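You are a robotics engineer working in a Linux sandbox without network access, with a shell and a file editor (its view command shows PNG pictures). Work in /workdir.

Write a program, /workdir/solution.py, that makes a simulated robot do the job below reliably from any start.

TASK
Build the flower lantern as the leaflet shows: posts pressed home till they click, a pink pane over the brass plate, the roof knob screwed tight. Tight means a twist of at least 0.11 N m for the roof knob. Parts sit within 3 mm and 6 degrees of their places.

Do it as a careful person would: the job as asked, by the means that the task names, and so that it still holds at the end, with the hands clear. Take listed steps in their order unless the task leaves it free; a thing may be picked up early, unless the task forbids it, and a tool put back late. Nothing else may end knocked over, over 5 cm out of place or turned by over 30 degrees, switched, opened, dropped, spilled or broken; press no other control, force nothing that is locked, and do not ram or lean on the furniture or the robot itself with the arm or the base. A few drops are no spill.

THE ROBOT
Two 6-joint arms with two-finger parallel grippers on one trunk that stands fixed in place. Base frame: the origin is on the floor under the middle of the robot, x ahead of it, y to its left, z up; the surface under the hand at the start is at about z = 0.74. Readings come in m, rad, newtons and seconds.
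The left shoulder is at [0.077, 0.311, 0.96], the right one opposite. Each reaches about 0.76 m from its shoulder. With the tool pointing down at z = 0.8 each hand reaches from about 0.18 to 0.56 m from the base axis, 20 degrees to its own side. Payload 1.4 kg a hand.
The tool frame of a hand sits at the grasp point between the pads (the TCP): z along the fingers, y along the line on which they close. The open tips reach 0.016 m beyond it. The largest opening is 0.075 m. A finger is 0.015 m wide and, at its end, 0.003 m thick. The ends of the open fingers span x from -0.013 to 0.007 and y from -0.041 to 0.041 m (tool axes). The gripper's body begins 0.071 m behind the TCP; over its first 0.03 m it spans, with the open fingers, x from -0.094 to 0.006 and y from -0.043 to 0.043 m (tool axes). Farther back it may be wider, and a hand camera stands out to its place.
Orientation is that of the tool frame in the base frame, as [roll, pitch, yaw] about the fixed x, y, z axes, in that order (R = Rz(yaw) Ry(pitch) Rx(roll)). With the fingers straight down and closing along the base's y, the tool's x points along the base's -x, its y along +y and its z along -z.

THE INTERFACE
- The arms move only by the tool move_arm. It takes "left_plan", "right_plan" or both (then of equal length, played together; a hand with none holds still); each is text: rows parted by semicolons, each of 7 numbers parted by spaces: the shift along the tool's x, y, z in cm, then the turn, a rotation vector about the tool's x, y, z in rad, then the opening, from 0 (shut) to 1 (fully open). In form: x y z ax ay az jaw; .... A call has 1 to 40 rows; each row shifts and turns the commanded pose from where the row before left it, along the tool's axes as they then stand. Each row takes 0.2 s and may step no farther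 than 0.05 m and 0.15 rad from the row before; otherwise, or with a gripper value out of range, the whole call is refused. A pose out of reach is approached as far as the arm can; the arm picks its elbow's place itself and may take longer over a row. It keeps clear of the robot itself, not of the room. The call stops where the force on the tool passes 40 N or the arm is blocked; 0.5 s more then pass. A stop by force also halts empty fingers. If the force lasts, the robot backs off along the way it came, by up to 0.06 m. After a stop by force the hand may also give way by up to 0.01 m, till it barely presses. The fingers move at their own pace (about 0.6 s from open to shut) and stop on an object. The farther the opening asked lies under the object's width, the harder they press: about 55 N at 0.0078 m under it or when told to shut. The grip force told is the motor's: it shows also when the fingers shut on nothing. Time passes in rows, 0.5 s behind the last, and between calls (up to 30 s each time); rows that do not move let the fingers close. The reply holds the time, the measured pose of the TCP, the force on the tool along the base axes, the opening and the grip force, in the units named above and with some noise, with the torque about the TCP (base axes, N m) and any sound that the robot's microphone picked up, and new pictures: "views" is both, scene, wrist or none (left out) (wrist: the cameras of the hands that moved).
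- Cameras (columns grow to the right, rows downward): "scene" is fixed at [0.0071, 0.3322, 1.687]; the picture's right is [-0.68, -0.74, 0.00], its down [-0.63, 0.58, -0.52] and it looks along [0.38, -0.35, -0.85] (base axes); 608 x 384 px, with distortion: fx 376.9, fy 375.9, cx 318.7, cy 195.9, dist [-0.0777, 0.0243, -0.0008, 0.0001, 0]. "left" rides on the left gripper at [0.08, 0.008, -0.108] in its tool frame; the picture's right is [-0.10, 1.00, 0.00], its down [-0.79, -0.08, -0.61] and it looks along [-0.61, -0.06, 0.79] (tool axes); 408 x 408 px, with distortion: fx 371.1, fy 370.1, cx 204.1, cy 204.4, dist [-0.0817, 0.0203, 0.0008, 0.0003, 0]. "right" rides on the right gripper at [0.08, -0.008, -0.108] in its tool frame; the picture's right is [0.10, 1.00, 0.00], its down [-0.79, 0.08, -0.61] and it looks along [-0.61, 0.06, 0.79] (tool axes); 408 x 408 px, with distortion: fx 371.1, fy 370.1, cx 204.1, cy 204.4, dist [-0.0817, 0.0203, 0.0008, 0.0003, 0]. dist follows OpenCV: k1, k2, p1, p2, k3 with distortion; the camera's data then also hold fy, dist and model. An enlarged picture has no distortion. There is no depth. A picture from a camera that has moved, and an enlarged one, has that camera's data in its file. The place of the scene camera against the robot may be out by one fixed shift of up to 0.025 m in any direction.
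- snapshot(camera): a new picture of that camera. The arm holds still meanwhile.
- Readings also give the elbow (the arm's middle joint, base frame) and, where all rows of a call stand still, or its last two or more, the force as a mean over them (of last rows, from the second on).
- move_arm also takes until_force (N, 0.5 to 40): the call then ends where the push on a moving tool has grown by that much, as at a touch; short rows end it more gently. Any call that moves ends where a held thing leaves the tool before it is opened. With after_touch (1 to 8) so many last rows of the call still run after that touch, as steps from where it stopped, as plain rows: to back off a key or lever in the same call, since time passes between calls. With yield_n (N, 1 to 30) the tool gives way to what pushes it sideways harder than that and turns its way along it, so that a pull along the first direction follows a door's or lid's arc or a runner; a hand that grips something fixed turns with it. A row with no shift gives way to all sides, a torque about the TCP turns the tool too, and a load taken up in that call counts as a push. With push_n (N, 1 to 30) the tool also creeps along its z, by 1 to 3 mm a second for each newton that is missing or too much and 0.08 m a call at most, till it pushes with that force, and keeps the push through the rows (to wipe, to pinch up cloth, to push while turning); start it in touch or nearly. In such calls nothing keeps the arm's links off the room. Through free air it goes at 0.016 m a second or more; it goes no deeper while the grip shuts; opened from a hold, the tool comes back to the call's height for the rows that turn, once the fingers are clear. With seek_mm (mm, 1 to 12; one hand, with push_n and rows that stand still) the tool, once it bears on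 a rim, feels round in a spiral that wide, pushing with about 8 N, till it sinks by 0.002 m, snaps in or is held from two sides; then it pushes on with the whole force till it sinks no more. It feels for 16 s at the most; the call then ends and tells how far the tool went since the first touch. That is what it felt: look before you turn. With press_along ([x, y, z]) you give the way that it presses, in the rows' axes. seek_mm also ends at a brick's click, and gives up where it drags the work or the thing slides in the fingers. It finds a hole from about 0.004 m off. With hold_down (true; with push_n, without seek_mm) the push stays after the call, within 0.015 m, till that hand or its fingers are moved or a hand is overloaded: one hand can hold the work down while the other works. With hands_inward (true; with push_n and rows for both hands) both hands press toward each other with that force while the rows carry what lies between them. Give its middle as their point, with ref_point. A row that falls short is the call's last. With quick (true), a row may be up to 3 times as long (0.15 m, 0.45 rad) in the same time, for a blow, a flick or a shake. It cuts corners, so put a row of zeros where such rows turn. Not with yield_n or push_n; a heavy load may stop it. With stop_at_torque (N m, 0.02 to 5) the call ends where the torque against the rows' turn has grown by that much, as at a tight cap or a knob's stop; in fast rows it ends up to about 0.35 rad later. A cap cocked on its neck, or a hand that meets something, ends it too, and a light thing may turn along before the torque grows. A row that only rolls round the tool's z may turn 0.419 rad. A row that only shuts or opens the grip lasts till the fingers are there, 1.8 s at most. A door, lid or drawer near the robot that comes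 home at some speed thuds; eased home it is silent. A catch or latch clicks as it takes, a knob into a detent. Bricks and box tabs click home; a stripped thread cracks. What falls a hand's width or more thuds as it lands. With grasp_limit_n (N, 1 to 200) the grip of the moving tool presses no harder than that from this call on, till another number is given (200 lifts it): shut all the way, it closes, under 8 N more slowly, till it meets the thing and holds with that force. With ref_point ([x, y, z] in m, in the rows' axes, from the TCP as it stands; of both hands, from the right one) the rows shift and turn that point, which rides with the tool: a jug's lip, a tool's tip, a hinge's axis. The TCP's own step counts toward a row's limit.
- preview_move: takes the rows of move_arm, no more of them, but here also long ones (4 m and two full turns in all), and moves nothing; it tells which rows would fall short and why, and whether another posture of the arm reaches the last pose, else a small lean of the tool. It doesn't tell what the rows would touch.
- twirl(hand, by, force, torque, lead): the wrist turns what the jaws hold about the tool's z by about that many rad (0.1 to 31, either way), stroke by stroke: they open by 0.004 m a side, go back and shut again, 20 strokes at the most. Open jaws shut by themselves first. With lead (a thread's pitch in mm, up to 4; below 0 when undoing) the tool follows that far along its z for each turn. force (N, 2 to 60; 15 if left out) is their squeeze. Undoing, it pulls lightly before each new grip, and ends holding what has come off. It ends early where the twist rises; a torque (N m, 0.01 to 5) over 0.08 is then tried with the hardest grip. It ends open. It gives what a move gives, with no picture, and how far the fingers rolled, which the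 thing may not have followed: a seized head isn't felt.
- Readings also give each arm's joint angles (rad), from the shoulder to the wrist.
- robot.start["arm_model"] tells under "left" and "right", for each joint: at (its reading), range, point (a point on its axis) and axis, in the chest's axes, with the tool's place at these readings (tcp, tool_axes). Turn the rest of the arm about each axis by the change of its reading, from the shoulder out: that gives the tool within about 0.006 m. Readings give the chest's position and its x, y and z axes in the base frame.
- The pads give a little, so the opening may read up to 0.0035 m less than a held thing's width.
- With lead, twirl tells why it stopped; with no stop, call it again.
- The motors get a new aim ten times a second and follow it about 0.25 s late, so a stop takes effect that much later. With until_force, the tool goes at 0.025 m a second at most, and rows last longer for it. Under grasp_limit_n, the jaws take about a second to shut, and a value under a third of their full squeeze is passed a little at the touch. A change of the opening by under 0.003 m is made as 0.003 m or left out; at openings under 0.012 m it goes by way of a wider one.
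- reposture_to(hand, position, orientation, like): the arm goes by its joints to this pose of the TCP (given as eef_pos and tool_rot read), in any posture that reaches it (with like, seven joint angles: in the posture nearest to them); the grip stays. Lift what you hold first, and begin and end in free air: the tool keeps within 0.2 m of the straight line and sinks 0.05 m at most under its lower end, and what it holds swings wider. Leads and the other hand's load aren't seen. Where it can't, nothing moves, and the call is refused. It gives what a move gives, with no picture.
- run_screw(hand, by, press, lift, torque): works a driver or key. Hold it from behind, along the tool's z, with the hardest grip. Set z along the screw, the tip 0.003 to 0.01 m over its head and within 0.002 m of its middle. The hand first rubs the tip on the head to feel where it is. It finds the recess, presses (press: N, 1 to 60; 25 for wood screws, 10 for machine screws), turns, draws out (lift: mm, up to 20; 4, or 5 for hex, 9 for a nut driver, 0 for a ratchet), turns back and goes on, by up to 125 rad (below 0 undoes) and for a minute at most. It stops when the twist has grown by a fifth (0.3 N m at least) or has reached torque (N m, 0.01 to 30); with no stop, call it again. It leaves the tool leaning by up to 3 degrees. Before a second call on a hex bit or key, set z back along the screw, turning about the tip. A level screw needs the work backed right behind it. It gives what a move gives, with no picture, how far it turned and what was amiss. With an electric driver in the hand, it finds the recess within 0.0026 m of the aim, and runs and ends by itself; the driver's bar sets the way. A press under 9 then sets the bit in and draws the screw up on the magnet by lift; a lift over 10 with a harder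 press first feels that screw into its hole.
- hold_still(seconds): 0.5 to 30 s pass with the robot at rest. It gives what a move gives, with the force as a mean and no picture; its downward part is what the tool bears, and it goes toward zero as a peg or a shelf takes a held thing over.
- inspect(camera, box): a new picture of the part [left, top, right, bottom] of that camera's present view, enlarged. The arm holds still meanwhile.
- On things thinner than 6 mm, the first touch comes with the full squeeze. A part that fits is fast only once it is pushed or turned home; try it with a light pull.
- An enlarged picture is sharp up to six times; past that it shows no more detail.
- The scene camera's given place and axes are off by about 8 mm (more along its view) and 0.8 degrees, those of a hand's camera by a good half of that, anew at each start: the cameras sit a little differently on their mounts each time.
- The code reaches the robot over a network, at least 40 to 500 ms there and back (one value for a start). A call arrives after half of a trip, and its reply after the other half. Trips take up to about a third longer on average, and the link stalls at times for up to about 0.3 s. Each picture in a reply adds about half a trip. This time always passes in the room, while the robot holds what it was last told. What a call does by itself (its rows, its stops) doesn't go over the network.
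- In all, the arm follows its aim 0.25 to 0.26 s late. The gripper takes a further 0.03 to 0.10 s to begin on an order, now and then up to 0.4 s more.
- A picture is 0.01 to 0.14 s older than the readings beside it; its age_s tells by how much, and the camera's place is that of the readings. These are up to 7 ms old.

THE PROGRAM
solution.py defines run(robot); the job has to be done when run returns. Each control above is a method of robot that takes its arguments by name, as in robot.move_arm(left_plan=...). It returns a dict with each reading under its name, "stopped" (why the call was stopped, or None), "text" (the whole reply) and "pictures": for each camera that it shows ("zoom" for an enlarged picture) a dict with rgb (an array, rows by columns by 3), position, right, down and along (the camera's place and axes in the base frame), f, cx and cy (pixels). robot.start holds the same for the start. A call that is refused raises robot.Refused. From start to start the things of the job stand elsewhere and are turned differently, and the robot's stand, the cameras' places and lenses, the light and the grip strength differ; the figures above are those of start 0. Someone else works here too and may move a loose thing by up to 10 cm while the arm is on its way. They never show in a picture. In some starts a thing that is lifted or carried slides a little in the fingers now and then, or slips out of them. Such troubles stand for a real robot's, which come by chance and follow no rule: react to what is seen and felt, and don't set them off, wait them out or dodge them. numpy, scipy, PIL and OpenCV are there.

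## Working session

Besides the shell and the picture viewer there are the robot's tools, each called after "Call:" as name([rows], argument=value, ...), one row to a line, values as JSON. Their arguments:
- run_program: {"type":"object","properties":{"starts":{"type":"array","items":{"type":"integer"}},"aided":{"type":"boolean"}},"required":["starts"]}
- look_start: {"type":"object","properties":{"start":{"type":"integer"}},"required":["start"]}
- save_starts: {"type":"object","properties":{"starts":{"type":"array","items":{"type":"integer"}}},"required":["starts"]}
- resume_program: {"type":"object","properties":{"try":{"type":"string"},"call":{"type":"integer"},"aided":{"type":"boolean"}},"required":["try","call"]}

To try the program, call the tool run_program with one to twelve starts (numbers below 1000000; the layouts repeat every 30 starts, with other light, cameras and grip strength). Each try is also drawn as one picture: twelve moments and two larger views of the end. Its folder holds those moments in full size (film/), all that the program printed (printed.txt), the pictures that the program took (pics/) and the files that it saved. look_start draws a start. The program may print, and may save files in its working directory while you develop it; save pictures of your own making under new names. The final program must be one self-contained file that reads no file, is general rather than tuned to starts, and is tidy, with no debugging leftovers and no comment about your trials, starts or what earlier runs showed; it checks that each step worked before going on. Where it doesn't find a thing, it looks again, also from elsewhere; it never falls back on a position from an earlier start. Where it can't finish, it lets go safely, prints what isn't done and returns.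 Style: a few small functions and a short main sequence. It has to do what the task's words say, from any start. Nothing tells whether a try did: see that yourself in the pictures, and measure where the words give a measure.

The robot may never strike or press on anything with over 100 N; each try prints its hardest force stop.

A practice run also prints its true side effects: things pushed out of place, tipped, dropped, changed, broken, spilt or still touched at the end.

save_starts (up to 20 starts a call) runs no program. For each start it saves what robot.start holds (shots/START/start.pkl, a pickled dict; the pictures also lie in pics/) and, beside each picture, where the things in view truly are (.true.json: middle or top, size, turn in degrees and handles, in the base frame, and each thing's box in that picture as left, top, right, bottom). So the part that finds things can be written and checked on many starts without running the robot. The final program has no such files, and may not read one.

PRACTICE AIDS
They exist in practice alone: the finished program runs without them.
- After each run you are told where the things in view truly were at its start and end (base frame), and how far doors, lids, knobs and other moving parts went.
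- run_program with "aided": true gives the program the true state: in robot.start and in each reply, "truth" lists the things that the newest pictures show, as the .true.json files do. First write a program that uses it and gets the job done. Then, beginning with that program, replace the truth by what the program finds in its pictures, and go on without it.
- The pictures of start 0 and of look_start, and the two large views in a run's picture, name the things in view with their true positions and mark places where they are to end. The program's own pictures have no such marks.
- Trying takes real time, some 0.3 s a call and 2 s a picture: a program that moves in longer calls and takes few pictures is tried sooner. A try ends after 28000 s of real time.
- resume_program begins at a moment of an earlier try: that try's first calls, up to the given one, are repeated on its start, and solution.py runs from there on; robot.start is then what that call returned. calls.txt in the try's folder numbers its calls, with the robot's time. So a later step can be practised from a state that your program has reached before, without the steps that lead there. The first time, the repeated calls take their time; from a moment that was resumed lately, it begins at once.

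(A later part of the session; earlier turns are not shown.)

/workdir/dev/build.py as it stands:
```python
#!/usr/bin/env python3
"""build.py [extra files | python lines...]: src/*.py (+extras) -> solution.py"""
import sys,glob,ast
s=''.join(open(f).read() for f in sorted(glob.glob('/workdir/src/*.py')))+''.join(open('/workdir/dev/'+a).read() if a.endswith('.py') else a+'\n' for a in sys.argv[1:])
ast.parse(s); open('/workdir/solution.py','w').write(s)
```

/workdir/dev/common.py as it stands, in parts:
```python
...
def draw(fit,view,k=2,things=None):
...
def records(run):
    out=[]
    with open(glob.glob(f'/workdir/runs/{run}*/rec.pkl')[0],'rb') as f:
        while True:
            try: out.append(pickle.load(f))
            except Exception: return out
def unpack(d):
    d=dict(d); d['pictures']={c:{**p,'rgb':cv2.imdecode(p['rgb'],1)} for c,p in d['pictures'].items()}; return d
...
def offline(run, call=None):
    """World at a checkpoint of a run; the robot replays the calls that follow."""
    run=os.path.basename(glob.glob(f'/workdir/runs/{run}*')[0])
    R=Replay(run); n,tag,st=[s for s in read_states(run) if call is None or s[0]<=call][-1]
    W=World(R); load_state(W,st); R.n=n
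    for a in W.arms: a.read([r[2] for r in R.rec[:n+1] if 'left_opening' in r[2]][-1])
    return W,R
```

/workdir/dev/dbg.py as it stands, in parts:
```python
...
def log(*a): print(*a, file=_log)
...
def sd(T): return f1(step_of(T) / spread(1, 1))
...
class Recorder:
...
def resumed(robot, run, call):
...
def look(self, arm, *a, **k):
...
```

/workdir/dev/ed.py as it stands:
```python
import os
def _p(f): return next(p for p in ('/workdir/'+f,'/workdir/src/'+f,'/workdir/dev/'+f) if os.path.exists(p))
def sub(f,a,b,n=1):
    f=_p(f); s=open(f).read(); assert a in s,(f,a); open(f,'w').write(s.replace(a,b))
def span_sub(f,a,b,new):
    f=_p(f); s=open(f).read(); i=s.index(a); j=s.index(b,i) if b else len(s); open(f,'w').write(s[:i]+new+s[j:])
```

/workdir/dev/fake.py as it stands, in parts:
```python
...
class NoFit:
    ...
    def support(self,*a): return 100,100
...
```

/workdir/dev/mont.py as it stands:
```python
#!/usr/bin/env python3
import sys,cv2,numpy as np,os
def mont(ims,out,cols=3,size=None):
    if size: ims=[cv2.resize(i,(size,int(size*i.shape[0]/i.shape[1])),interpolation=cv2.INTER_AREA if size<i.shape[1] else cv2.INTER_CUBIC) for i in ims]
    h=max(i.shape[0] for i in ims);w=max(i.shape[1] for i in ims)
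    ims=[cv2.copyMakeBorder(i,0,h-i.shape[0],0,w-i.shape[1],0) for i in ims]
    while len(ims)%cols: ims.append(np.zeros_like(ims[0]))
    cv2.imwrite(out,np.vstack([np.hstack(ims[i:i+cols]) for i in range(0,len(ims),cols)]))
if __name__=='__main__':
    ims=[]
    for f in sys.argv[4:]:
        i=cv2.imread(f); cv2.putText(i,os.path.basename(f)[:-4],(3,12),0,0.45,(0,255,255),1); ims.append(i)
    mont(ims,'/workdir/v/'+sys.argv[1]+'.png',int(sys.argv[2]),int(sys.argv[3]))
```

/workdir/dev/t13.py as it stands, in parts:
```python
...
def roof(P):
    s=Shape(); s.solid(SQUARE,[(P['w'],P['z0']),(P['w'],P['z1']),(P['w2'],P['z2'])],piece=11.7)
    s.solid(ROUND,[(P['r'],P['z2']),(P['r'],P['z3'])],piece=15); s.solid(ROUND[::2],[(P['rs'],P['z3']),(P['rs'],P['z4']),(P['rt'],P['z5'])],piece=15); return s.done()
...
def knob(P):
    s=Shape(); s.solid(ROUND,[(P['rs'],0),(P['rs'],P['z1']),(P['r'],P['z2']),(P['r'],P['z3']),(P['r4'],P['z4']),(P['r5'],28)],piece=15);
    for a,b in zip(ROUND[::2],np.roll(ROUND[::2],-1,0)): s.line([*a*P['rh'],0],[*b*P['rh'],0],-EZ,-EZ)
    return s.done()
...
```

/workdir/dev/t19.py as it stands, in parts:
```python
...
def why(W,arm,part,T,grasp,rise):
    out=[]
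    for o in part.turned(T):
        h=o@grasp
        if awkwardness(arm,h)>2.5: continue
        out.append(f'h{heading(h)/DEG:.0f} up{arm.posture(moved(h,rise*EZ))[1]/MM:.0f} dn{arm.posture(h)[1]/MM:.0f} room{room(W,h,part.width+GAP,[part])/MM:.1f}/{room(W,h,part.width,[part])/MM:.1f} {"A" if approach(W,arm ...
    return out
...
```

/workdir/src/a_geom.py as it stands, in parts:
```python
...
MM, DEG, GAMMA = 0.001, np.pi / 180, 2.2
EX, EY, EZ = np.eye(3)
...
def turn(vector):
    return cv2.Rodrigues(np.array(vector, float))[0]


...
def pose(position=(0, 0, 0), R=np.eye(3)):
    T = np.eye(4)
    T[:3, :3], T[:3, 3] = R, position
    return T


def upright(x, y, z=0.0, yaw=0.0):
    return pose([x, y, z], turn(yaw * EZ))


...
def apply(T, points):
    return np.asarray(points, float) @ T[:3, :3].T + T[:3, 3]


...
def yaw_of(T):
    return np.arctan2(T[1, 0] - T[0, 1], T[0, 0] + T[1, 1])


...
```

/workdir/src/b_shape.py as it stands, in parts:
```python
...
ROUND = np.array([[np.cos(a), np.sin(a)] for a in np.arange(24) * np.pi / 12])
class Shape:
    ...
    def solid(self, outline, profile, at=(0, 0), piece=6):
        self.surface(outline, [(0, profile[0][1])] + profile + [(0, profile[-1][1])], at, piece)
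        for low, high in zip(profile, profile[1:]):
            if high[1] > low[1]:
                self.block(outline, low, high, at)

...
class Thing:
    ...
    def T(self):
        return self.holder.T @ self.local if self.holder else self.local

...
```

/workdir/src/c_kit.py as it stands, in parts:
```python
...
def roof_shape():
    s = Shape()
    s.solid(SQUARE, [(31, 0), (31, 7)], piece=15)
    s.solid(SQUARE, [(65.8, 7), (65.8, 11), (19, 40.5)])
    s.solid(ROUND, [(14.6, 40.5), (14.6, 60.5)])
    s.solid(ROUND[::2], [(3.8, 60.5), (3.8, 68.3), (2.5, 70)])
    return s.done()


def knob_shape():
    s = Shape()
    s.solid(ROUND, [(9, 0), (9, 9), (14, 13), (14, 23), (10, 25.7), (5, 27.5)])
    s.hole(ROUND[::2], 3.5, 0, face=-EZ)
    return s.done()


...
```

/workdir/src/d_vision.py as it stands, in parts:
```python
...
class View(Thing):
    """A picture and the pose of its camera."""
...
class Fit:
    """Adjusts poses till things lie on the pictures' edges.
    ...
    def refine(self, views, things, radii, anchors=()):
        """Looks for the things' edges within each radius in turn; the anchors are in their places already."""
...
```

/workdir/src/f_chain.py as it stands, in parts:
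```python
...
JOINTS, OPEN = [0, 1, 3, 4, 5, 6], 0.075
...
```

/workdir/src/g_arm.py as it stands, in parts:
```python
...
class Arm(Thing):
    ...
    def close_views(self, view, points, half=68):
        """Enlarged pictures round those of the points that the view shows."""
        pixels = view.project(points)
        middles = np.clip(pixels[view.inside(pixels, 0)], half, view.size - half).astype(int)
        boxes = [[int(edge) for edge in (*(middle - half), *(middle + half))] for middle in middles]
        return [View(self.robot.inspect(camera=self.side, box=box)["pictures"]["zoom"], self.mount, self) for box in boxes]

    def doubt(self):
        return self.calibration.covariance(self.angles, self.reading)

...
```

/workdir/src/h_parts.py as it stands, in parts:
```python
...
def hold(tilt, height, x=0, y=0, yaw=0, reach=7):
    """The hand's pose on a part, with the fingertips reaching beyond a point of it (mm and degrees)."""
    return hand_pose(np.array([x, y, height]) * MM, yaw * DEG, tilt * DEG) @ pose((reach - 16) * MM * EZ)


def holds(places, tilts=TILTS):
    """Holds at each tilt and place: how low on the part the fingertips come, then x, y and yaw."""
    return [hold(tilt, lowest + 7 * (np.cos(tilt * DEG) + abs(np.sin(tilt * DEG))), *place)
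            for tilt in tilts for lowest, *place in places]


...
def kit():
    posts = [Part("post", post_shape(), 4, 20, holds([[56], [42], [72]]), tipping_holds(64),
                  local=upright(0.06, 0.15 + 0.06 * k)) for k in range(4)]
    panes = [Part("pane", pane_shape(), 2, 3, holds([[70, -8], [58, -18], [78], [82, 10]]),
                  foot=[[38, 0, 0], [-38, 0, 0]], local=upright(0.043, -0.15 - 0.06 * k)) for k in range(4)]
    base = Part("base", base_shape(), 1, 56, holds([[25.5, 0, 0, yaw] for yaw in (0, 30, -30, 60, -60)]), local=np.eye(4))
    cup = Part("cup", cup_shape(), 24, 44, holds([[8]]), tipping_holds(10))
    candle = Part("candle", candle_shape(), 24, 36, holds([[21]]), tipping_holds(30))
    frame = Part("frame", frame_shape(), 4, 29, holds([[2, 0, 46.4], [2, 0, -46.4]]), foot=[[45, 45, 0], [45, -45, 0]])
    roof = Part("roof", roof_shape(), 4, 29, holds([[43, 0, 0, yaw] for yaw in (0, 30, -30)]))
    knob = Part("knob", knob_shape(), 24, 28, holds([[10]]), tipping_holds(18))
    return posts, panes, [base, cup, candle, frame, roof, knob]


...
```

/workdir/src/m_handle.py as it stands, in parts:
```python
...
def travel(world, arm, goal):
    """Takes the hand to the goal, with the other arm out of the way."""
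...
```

```bash
cd /workdir; dev/lg 027 "== frame" 70
```

```text
== frame c 461 t 626.0
  chose left  tilt 30.0 46.4,4.5,19.4 headings -84.0,-.2
  n0463 pick l board 243/299  -.3,-.5,-.1,0,-.2,-.3 | frame 145/165 .2,-.2,.1,.2,.1,.3
  n0467 pick l board 168/197  -.8,-.6,.2,.1,-.1,0 | frame 111/131 .1,-.4,-.1,-.1,0,-.2
  picked .0279 -.7,-.1,-.8,-.1,-.1,-.1
  n0471 watch l board 141/149  -.1,1.1,1.1,-.2,.2,0 | base 6/6 -.6,0,0,0,0,-.1 | frame 112/130 0,0,0,0,0,0
  n0478 watch l board 153/170  .5,.9,1.0,-.1,.2,0 | base 8/8 .3,.4,0,0,0,0 | frame 171/196 .1,-.1,.1,0,-.1,.1
  n0487 watch l board 152/162  .4,.1,.4,0,.1,.1 | base 9/9 .2,-.1,0,0,0,.1 | frame 170/196 .1,-.1,.1,0,0,.1
  n0497 watch l board 154/163  1.1,-.1,0,0,.2,.1 | base 9/9 -.1,0,0,0,0,0 | frame 173/197 .1,-.1,.1,0,0,.1
  aligned .7,.4,9.9,.2,.1,0 1.0,-1.8,-2.2
  pushed 5 -.2,.5,5.7,0,.5,-.1 -2.7,3.4,1.2
  n0501 watch l board 142/147  -.8,.7,-.4,-.1,-.1,-.1 | base 4/5 .4,-.2,0,0,0,-.2 | frame 118/130 0,0,0,0,0,0
  n0506 watch l board 153/163  .3,.3,.5,0,.1,.1 | base 9/9 -.1,.2,0,0,0,.1 | frame 173/196 .1,-.1,.1,0,-.1,.1
  aligned -.1,-.5,9.3,.3,-.1,0 2.5,-3.3,.7
  pushed 5 .6,-.3,-.1,.2,-.3,0 3.5,-6.3,4.7
  n0510 watch l board 147/151  -.1,.1,0,0,0,0 | base 5/5 .3,-.2,0,0,0,0 | frame 108/130 0,0,0,0,.1,0
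  entered .8,0,.3,-.1,.3,-.1 3.5,-6.3,4.7
  sunk .8,0,.3,-.1,.3,-.1 3.5,-6.3,4.7
  n0514 release l board 156/160  -.2,.8,.8,-.1,.1,-.1 | base 2/2 -.2,-.2,0,0,0,-.1 | frame 138/161 .4,.9,-.3,.4,.3,.3
  FINAL frame 1.2,1.0,.8,.2,.8,.1
== roof c 515 t 687.5
  chose right  tilt 10.0 1.6,0,60.0 headings 9.0,-.3
  n0517 pick r board 117/122  -.1,.2,.1,-.1,0,.1 | roof 96/169 -.4,-.1,-.2,.4,-.2,0
  n0521 pick r board 77/81  -.1,.8,.2,-.1,0,0 | roof 81/139 -.5,-.6,.2,-.2,.1,.1
  picked .0269 -.2,.4,0,.1,-.2,-.1
  n0525 watch r board 133/142  .2,.4,.1,0,0,0 | base 0/0 0,0,0,0,0,0 | roof 84/138 0,0,0,0,0,0
  n0532 watch r board 143/148  .2,.1,.1,0,0,-.1 | base 0/0 0,0,0,0,0,0 | roof 85/162 0,0,0,-.1,0,0
  aligned -.1,.4,9.8,0,0,0 2.5,1.1,-1.0
  pushed 5 -.7,.4,2.1,-.1,.1,0 1.8,1.8,.5
  n0535 watch r board 140/145  -.1,.1,-.3,0,-.1,0 | base 0/0 0,0,0,0,0,0 | roof 85/138 0,0,0,0,0,0
  entered -.8,.3,2.4,-.1,.2,0 1.8,1.8,.5
  pushed 5 -.2,-.2,-.8,-.3,.2,0 4.5,1.5,6.2
  sunk -.2,-.2,-.8,-.3,.2,0 4.5,1.5,6.2
  n0539 release r board 222/238  -.3,-.4,.3,.1,0,.2 | base 0/0 -.1,-.1,0,0,0,0 | roof 100/169 .3,.4,-.1,-.1,-.4,-.1
  FINAL roof -.1,-.2,-.6,-.4,-.1,-.1
  chose right REST tilt 40.0 -5.0,2.9,26.8 headings 81.0,30.0
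  n0541 pick r board 152/193  -1.0,-.2,.3,0,0,-.1 | knob 22/62 -.3,.1,.2,-.7,-1.1,0
Traceback (most recent call last):
<run_path>.Lost: the knob is not where it was
```

```bash
cd /workdir/dev; python3 mont.py a 4 408 ../runs/025_start23/n0413a.jpg ../runs/025_start23/n0322{a,b}.jpg ../runs/027_start23/n0{497a,497b,517a,532a,541a}.jpg; cat t19.py
```

```text
from fake import *
def why(W,arm,part,T,grasp,rise):
    out=[]
    for o in part.turned(T):
        h=o@grasp
        if awkwardness(arm,h)>2.5: continue
        out.append(f'h{heading(h)/DEG:.0f} up{arm.posture(moved(h,rise*EZ))[1]/MM:.0f} dn{arm.posture(h)[1]/MM:.0f} room{room(W,h,part.width+GAP,[part])/MM:.1f}/{room(W,h,part.width,[part])/MM:.1f} {"A" if approach(W,arm,h,part.width+GAP,part,o) is not None else "-"}')
    return out
if __name__=='__main__':
    W,R=fake_world(1); W.base.local=upright(-.125,-.06); W.cup.local=upright(-.125,-.06,.024); W.candle.local=upright(-.125,-.06,.028); W.knob.local=upright(0,0)
    for p,c in zip(W.posts,SQUARE): p.local=W.base.T@upright(*c*PITCH,.012)
    pane=W.panes[0]; arm=W.arms[1]
    for g in pane.holds[:16]:
        print(f'{tilt_of(g):.0f}',f1(g[:3,3]/MM),why(W,arm,pane,pane.T,g,.038),'||',why(W,arm,pane,W.base.T@upright(PITCH,0,DECK,np.pi/2),g,.106))
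```

View /workdir/v/a.png

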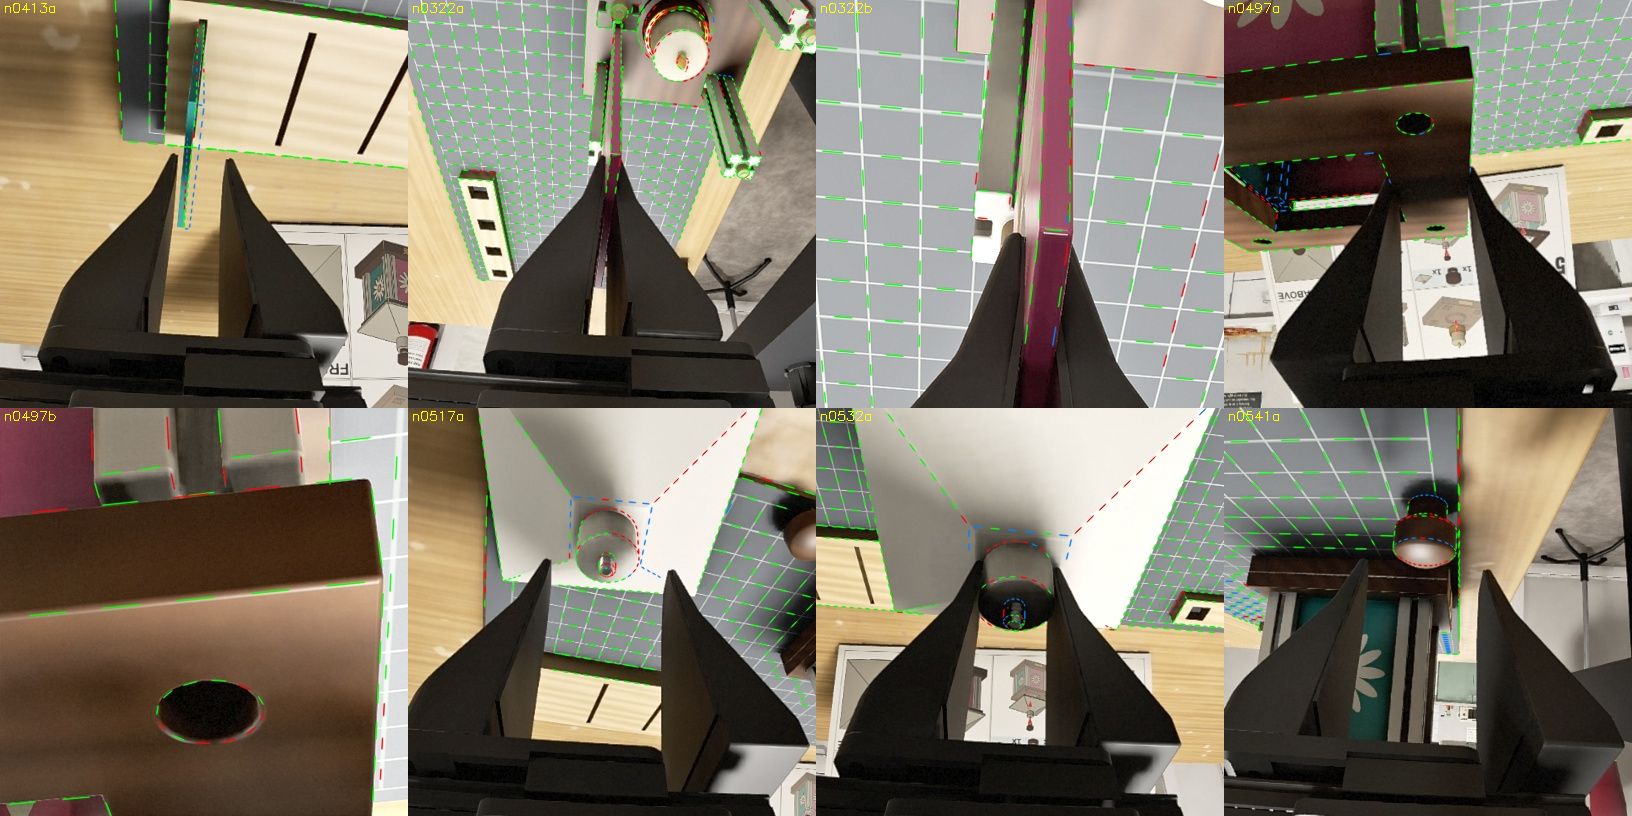

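```bash
cd /workdir/dev; cat > x11.py <<'E'
def run(robot):
    robot = Recorder(robot); W = resumed(robot, '027_start23', 541); arm = W.arms[1]; arm.jaw = OPEN
    def shot(part, z):
        fit = W.look(arm, {part: part.doubt([2, 2, .3], .5, 1)})
        arm.close_views(fit.view, apply(part.T, [[0, 0, z]]), 50)
    shot(W.knob, .014)
    for tilt, head, back in ((0, 20, .03), (25, 0, .04), (50, 0, .03)):
        travel(W, arm, W.roof.T @ pose(R=turn(-yaw_of(W.roof.T) * EZ)) @ hold(tilt, 65, yaw=head) @ pose(-back * EZ)); shot(W.roof, .055)
    for tilt, head, back in ((0, -30, .02), (20, 60, .03)):
        with suppress(NoWay):
            travel(W, arm, pose(W.knob.T[:3, 3]) @ hold(tilt, 25, yaw=head) @ pose(-back * EZ)); shot(W.knob, .014)
E
./build.py dbg.py x11.py; cat > t23.py <<'E'
from fake import *
from t19 import why
W,R=offline('027',540); arm=W.arms[1]; g=holds([[10]],[0])[0]
print(*why(W,arm,W.knob,W.knob.T,g,.028),sep='\n'); print(sd(W.knob.T),sd(W.base.T))
print(*why(W,arm,W.knob,W.roof.T@upright(0,0,.0605),g,.018)[::2],sep='\n')
E
python3 t23.py
```

```text
h111 up0 dn0 room-20.3/-20.3 -
h126 up6 dn6 room-13.5/-13.5 -
h141 up63 dn63 room-7.3/-7.3 -
h-129 up24 dn24 room-24.0/-24.0 -
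h-114 up0 dn0 room-30.2/-30.2 -
h-99 up0 dn0 room-30.5/-30.5 -
h-84 up0 dn0 room-22.0/-22.0 -
h-69 up0 dn0 room-10.1/-10.1 -
h-54 up0 dn0 room0.0/0.0 -
h-39 up0 dn0 room0.0/0.0 -
h-24 up0 dn0 room-0.0/-0.0 -
h-9 up0 dn0 room-0.1/-0.1 -
h6 up0 dn0 room-3.2/-3.2 -
h21 up0 dn0 room-13.5/-13.5 -
h36 up0 dn0 room-16.2/-16.2 -
h51 up0 dn0 room-21.0/-21.0 -
h66 up0 dn0 room-25.1/-25.1 -
h81 up0 dn0 room-19.4/-19.4 -
h96 up0 dn0 room-23.0/-23.0 -
-181.0,-194.0,0.0,0.0,0.0,111.0 -122.8,-63.9,-0.3,0.8,-0.2,-0.4
h-120 up78 dn78 room10.0/9.6 -
h-90 up0 dn0 room10.0/9.6 A
h-60 up0 dn0 room10.0/9.6 A
h-30 up0 dn0 room10.0/9.6 -
h-0 up1 dn0 room10.0/9.6 -
h30 up3 dn0 room10.0/9.6 -
h60 up0 dn0 room10.0/9.6 -
h90 up0 dn0 room10.0/9.6 -
h120 up0 dn0 room10.0/9.6 A
h150 up23 dn23 room10.0/9.6 -
```

Call:
resume_program(try="027_start23", call=541)

```text
start 23: the program crashed; ended at 726 s after 2 calls; force stops 0; side effects: none; picture: runs/028_start23/film.png
truly, at the start (base frame, m): candle cup middle [0.399, 0.12, 0.758], turned -45.0 degrees; battery candle middle [0.464, 0.259, 0.778], turned -24.0 degrees; flower pane middle [0.536, -0.252, 0.797], turned 0.0 degrees; flower pane middle [0.536, -0.312, 0.797], turned 0.0 degrees; flower pane middle [0.536, -0.432, 0.797], turned 0.0 degrees; flower pane middle [0.536, -0.372, 0.797], turned 0.0 degrees; top frame middle [0.327, 0.248, 0.753], turned 6.0 degrees; lantern roof middle [0.327, -0.411, 0.783], turned -171.0 degrees; lantern post middle [0.553, 0.23, 0.807], turned -90.0 degrees; lantern post middle [0.553, 0.17, 0.807], turned -90.0 degrees; lantern post middle [0.553, 0.11, 0.807], turned -90.0 degrees; lantern post middle [0.553, 0.05, 0.807], turned -90.0 degrees; roof knob middle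 [0.312, -0.294, 0.762], turned 111.0 degrees; lantern base middle [0.493, -0.1, 0.763], turned -90.0 degrees; work board middle [0.448, -0.1, 0.753], turned -90.0 degrees
truly, at the end (base frame, m): flower pane middle [0.37, -0.208, 0.821], turned 0.0 degrees; top frame middle [0.337, 0.185, 0.753], turned 17.0 degrees; lantern roof middle [0.37, -0.166, 0.908], turned 180.0 degrees; lantern post middle [0.325, -0.119, 0.821], turned -180.0 degrees; lantern post middle [0.325, -0.209, 0.821], turned -180.0 degrees; lantern post middle [0.415, -0.209, 0.821], turned -90.0 degrees; roof knob middle [0.312, -0.294, 0.762], turned 111.0 degrees; lantern base middle [0.37, -0.164, 0.763], turned -90.0 degrees; work board middle [0.448, -0.1, 0.753], turned -90.0 degrees
Traceback (most recent call last):
  File "solution.py", line 1531, in run
    travel(W, arm, W.roof.T @ pose(R=turn(-yaw_of(W.roof.T) * EZ)) @ hold(tilt, 65, yaw=head) @ pose(-back * EZ)); shot(W.roof, .055)
    ~~~~~~^^^^^^^^^^^^^^^^^^^^^^^^^^^^^^^^^^^^^^^^^^^^^^^^^^^^^^^^^^^^^^^^^^^^^^^^^^^^^^^^^^^^^^^^^^^^^^^^^^^^^^^
  File "solution.py", line 1174, in travel
    if arm.go(*route(world, arm, goal)):
               ~~~~~^^^^^^^^^^^^^^^^^^
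  File "solution.py", line 1163, in route
    raise NoWay(f"the {arm.side} arm found no free way")
<run_path>.NoWay: the right arm found no free way
```

```bash
cd /workdir/dev; cat runs.txt 2>/dev/null; cat > x11.py <<'E'
def run(robot):
    robot = Recorder(robot); W = resumed(robot, '019_start23', 28); arm = W.arms[1]; arm.jaw = OPEN
    def shot(part, z):
        fit = W.look(arm, {part: part.doubt([2, 2, .3], .5, 1)})
        arm.close_views(fit.view, apply(part.T, [[0, 0, z]]), 50)
    for part, z, hs in ((W.roof, .055, ((0, 20, .03), (25, 40, .04), (45, -50, .02))), (W.knob, .014, ((0, -30, .02), (20, 90, .03), (45, -90, .02)))):
        for tilt, head, back in hs:
            try: travel(W, arm, pose(part.T[:3, 3]) @ hold(tilt, z / MM + 12, yaw=head) @ pose(-back * EZ)); shot(part, z)
            except NoWay: log('no way', part.name, tilt)
E
./build.py dbg.py x11.py
```

```text
(no output)
```

Call:
resume_program(try="019_start23", call=28)

```text
start 23: the program ran to its end; ended at 77 s after 15 calls; force stops 0; side effects: none; picture: runs/029_start23/film.png
truly, at the start (base frame, m): candle cup middle [0.399, 0.12, 0.758], turned -45.0 degrees; battery candle middle [0.464, 0.259, 0.778], turned -24.0 degrees; flower pane middle [0.536, -0.252, 0.797], turned 0.0 degrees; flower pane middle [0.536, -0.312, 0.797], turned 0.0 degrees; flower pane middle [0.536, -0.432, 0.797], turned 0.0 degrees; flower pane middle [0.536, -0.372, 0.797], turned 0.0 degrees; top frame middle [0.327, 0.248, 0.753], turned 6.0 degrees; lantern roof middle [0.327, -0.411, 0.783], turned -171.0 degrees; lantern post middle [0.553, 0.23, 0.807], turned -90.0 degrees; lantern post middle [0.553, 0.17, 0.807], turned -90.0 degrees; lantern post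 middle [0.553, 0.11, 0.807], turned -90.0 degrees; lantern post middle [0.553, 0.05, 0.807], turned -90.0 degrees; roof knob middle [0.312, -0.294, 0.762], turned 111.0 degrees; lantern base middle [0.493, -0.1, 0.763], turned -90.0 degrees; work board middle [0.448, -0.1, 0.753], turned -90.0 degrees
truly, at the end (base frame, m): candle cup middle [0.399, 0.12, 0.758], turned -45.0 degrees; battery candle middle [0.464, 0.259, 0.778], turned -24.0 degrees; flower pane middle [0.536, -0.252, 0.797], turned 0.0 degrees; flower pane middle [0.536, -0.312, 0.797], turned 0.0 degrees; flower pane middle [0.536, -0.432, 0.797], turned 0.0 degrees; flower pane middle [0.536, -0.372, 0.797], turned 0.0 degrees; top frame middle [0.327, 0.248, 0.753], turned 6.0 degrees; lantern roof middle [0.327, -0.411, 0.783], turned -171.0 degrees; lantern post middle [0.553, 0.23, 0.807], turned -90.0 degrees; lantern post middle [0.553, 0.17, 0.807], turned -90.0 degrees; lantern post middle [0.553, 0.11, 0.807], turned -90.0 degrees; lantern post middle [0.553, 0.05, 0.807], turned -90.0 degrees; roof knob middle [0.374, -0.294, 0.762], turned 111.0 degrees; work board middle [0.448, -0.1, 0.753], turned -90.0 degrees; lantern base middle [0.493, -0.1, 0.763], turned -90.0 degrees
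```

```bash
cd /workdir/dev; ./lg 029; cat > t24.py <<'E'
from common import *
def zooms(run,shapes={},k=1):
    rec=records(run); out=[]
    for i,(n,kw,d) in enumerate(rec):
        if n=='inspect' and d['pictures']:
            W,R=offline(run,i-2); arm=[a for a in W.arms if a.side==kw['camera']][0]; part=min([W.roof,W.knob],key=lambda p:math.dist(p.T[:3,3],arm.T[:3,3]))
            part.shape=shapes.get(part.name,part.shape)
            fit=W.look(arm,{part:part.doubt([2,2,.1],.1,1)}); v=View(unpack(d)['pictures']['zoom'],arm.mount,arm)
            f=Fit({part:part.doubt([.5,.5,.05],.05,.3)}).refine([fit.view,v],[part],(6,3)); print(part.name,f.support(part),sd(part.T))
            out.append(draw(f,v,k))
    return out
if __name__=='__main__': cv2.imwrite('/workdir/v/a.png',np.hstack(zooms('029')))
E
python3 t24.py
```

```text
  n0029 shot r board 140/145  0,.8,-.4,-.1,0,.1 | roof 110/185 -.1,.1,-.1,-.3,-.2,.1
  n0032 shot r board 279/295  0,.5,-.4,0,.2,0 | roof 127/197 .1,0,0,.1,0,.2
  n0035 shot r board 77/80  0,1.0,.8,-.1,.2,.1 | roof 87/144 -.5,-.4,.1,.2,-.1,-.3
  n0038 shot r board 103/106  .1,-.3,-.7,-.1,0,0 | knob 31/45 .2,.3,.1,-.1,.1,0
  n0041 shot r board 182/187  -.4,-1.3,-.4,.3,.2,-.2 | knob 13/51 -.5,-.8,0,0,0,0
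no way knob 45
roof (143, 286) -166.1,-311.0,-0.0,-0.0,0.1,-170.9
roof (160, 297) -165.8,-310.9,-0.1,-0.3,0.4,-170.7
roof (102, 220) -165.6,-310.5,-0.0,-0.3,0.3,-170.9
knob (58, 90) -181.3,-193.8,0.0,-0.0,0.0,111.0
knob (19, 102) -180.5,-194.2,0.1,-0.1,-0.0,111.0
```

View /workdir/v/a.png

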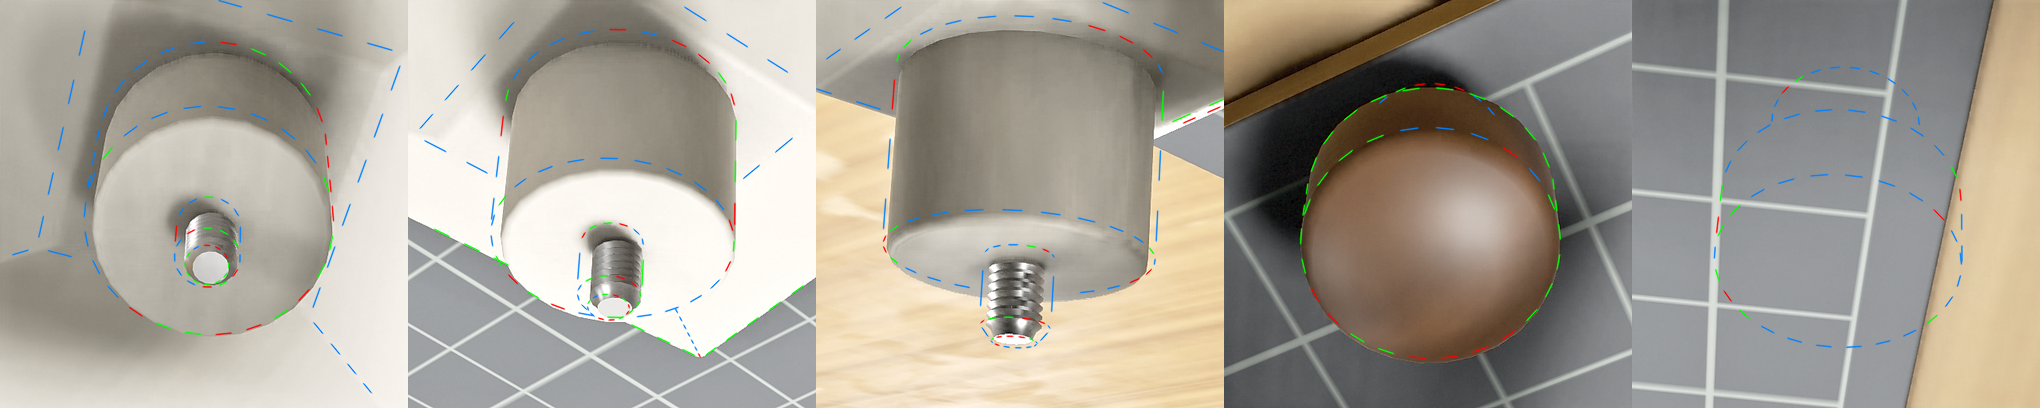

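```bash
cd /workdir/dev; python3 - <<'E'
from ed import *
sub('c_kit.py','''(19, 40.5)])
    s.solid(ROUND, [(14.6, 40.5), (14.6, 60.5)])
    s.solid(ROUND[::2], [(3.8, 60.5), (3.8, 68.3), (2.5, 70)])''','''(17, 42)])
    s.solid(ROUND, [(14, 42), (14, 61)])
    s.solid(ROUND[::2], [(3, 61), (3, 68.5), (2, 70)])''')
sub('h_parts.py','4, 29, holds([[43,','4, 28, holds([[44,')
E
python3 - <<'E'
from t24 import *
cv2.imwrite('/workdir/v/a.png',np.hstack(zooms('029')[:3]+zooms('028')))
E
python3 resid.py 029 roof 29 32 35 >/tmp/o; cat /tmp/o; python3 - <<'E'
from t24 import *
cv2.imwrite('/workdir/v/a.png',np.hstack(zooms('029')[:3]+zooms('028')))
E
```

```text
roof (217, 294) -165.9,-310.9,-0.0,-0.1,-0.1,-171.0
roof (201, 303) -166.0,-310.7,-0.1,-0.2,0.3,-171.0
roof (174, 228) -165.7,-310.6,-0.1,-0.2,0.3,-170.8
knob (58, 90) -181.3,-193.8,0.0,-0.0,0.0,111.0
knob (19, 102) -180.5,-194.2,0.1,-0.1,-0.0,111.0
knob (44, 131) -181.8,-194.9,-0.0,-0.0,-0.0,111.0
('side', 12) 9 dr,dz [-0.03 -0.  ] inl 0.93
('side', 20) 10 dr,dz [-0.11 -0.24] inl 0.71
('side', 24) 8 dr,dz [-0.1  -0.21] inl 0.66
('side', 28) 9 dr,dz [-0.09 -0.2 ] inl 0.58
('side', 32) 17 dr,dz [-0.08 -0.23] inl 0.61
('side', 36) 6 dr,dz [-0.04 -0.12] inl 0.55
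('side', 4) 10 dr,dz [-0.04 -0.24] inl 0.86
('side', 40) 6 dr,dz [-0.04 -0.1 ] inl 0.65
('side', 44) 6 dr,dz [-0.03 -0.09] inl 0.7
('side', 48) 5 dr,dz [-0.01 -0.06] inl 0.71
('side', 52) 6 dr,dz [ 0.01 -0.04] inl 0.59
('side', 56) 6 dr,dz [-0.02 -0.09] inl 0.61
('side', 60) 7 dr,dz [-0.05 -0.15] inl 0.52
('side', 64) 10 dr,dz [0.05 0.42] inl 0.59
('side', 8) 6 dr,dz [ 0.01 -0.  ] inl 0.84
(np.float64(11.0), 66) 144 dr,dz [-0.  0.] inl 0.92
(np.float64(42.0), 11) 10 dr,dz [-0.15 -0.21] inl 0.67
(np.float64(42.0), 13) 11 dr,dz [-0.   -0.15] inl 0.77
(np.float64(42.0), 14) 11 dr,dz [ 0.   -0.25] inl 0.8
(np.float64(42.0), 17) 50 dr,dz [-0.05 -0.22] inl 0.75
(np.float64(61.0), 11) 23 dr,dz [-0.21  0.58] inl 0.68
(np.float64(61.0), 13) 21 dr,dz [-0.18  0.53] inl 0.76
(np.float64(61.0), 14) 22 dr,dz [-0.19  0.6 ] inl 0.76
(np.float64(61.0), 2) 5 dr,dz [-0.05  0.79] inl 0.88
(np.float64(61.0), 3) 11 dr,dz [-0.64 -0.79] inl 0.53
(np.float64(68.5), 2) 8 dr,dz [ 0.12 -0.15] inl 0.69
(np.float64(68.5), 3) 16 dr,dz [-0.08 -0.28] inl 0.6
(np.float64(7.0), 66) 23 dr,dz [-0.03  0.32] inl 0.69
(np.float64(70.0), 1) 8 dr,dz [-0.05 -0.1 ] inl 0.8
(np.float64(70.0), 2) 20 dr,dz [-0.04 -0.14] inl 0.84
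roof (217, 294) -165.9,-310.9,-0.0,-0.1,-0.1,-171.0
roof (201, 303) -166.0,-310.7,-0.1,-0.2,0.3,-171.0
roof (174, 228) -165.7,-310.6,-0.1,-0.2,0.3,-170.8
knob (58, 90) -181.3,-193.8,0.0,-0.0,0.0,111.0
knob (19, 102) -180.5,-194.2,0.1,-0.1,-0.0,111.0
knob (44, 131) -181.8,-194.9,-0.0,-0.0,-0.0,111.0
```

View /workdir/v/a.png

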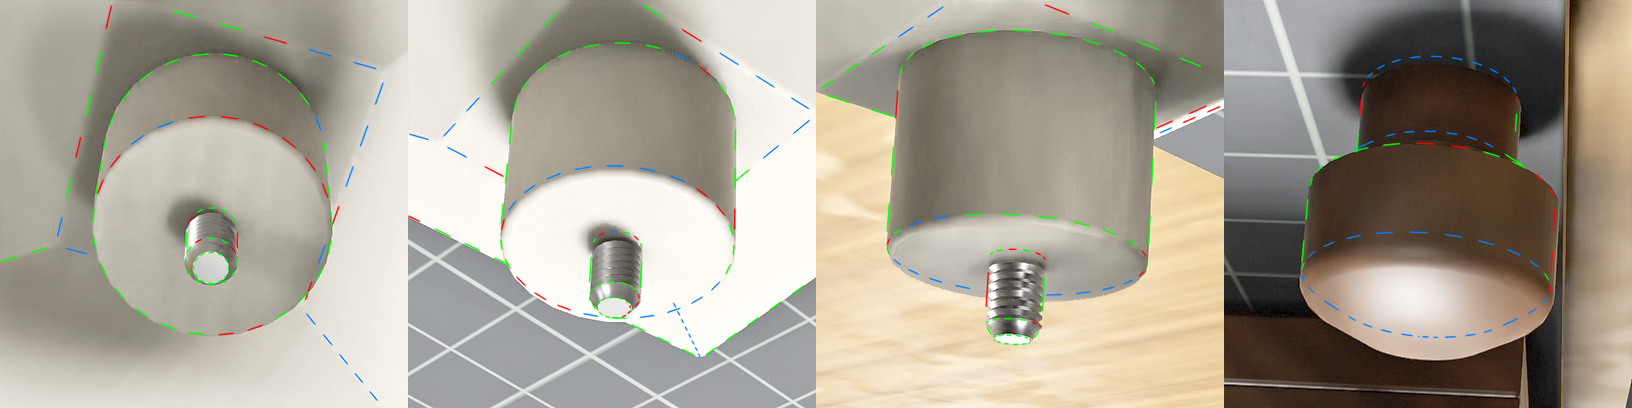

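```bash
cd /workdir/dev; python3 - <<'E'
from ed import *
sub('c_kit.py','''(17, 42)])
    s.solid(ROUND, [(14, 42), (14, 61)])
    s.solid(ROUND[::2], [(3, 61), (3, 68.5), (2, 70)])''','''(17, 41.8)])
    s.solid(ROUND, [(13.9, 41.8), (13.9, 61.6)])
    s.solid(ROUND[::2], [(3, 61.6), (3, 68.3), (2, 70)])''')
sub('c_kit.py','[(9, 0), (9, 9), (14, 13), (14, 23), (10, 25.7), (5, 27.5)]','[(9, 0), (9, 12), (14, 12), (14, 24), (9, 27), (2, 28)]')
E
python3 - <<'E'
from t24 import *
cv2.imwrite('/workdir/v/a.png',np.hstack(zooms('029',k=2)[3:4]+zooms('028',k=2)))
E
```

```text
roof (218, 294) -165.9,-310.9,-0.0,-0.0,-0.1,-171.0
roof (220, 301) -166.0,-310.6,-0.1,-0.2,0.2,-171.0
roof (174, 228) -165.6,-310.7,-0.0,-0.2,0.3,-170.8
knob (46, 88) -181.1,-193.9,-0.0,-0.0,0.0,111.0
knob (24, 102) -179.5,-194.2,0.1,-0.1,-0.0,111.0
knob (44, 110) -181.5,-193.2,0.0,-0.0,0.0,111.0
```

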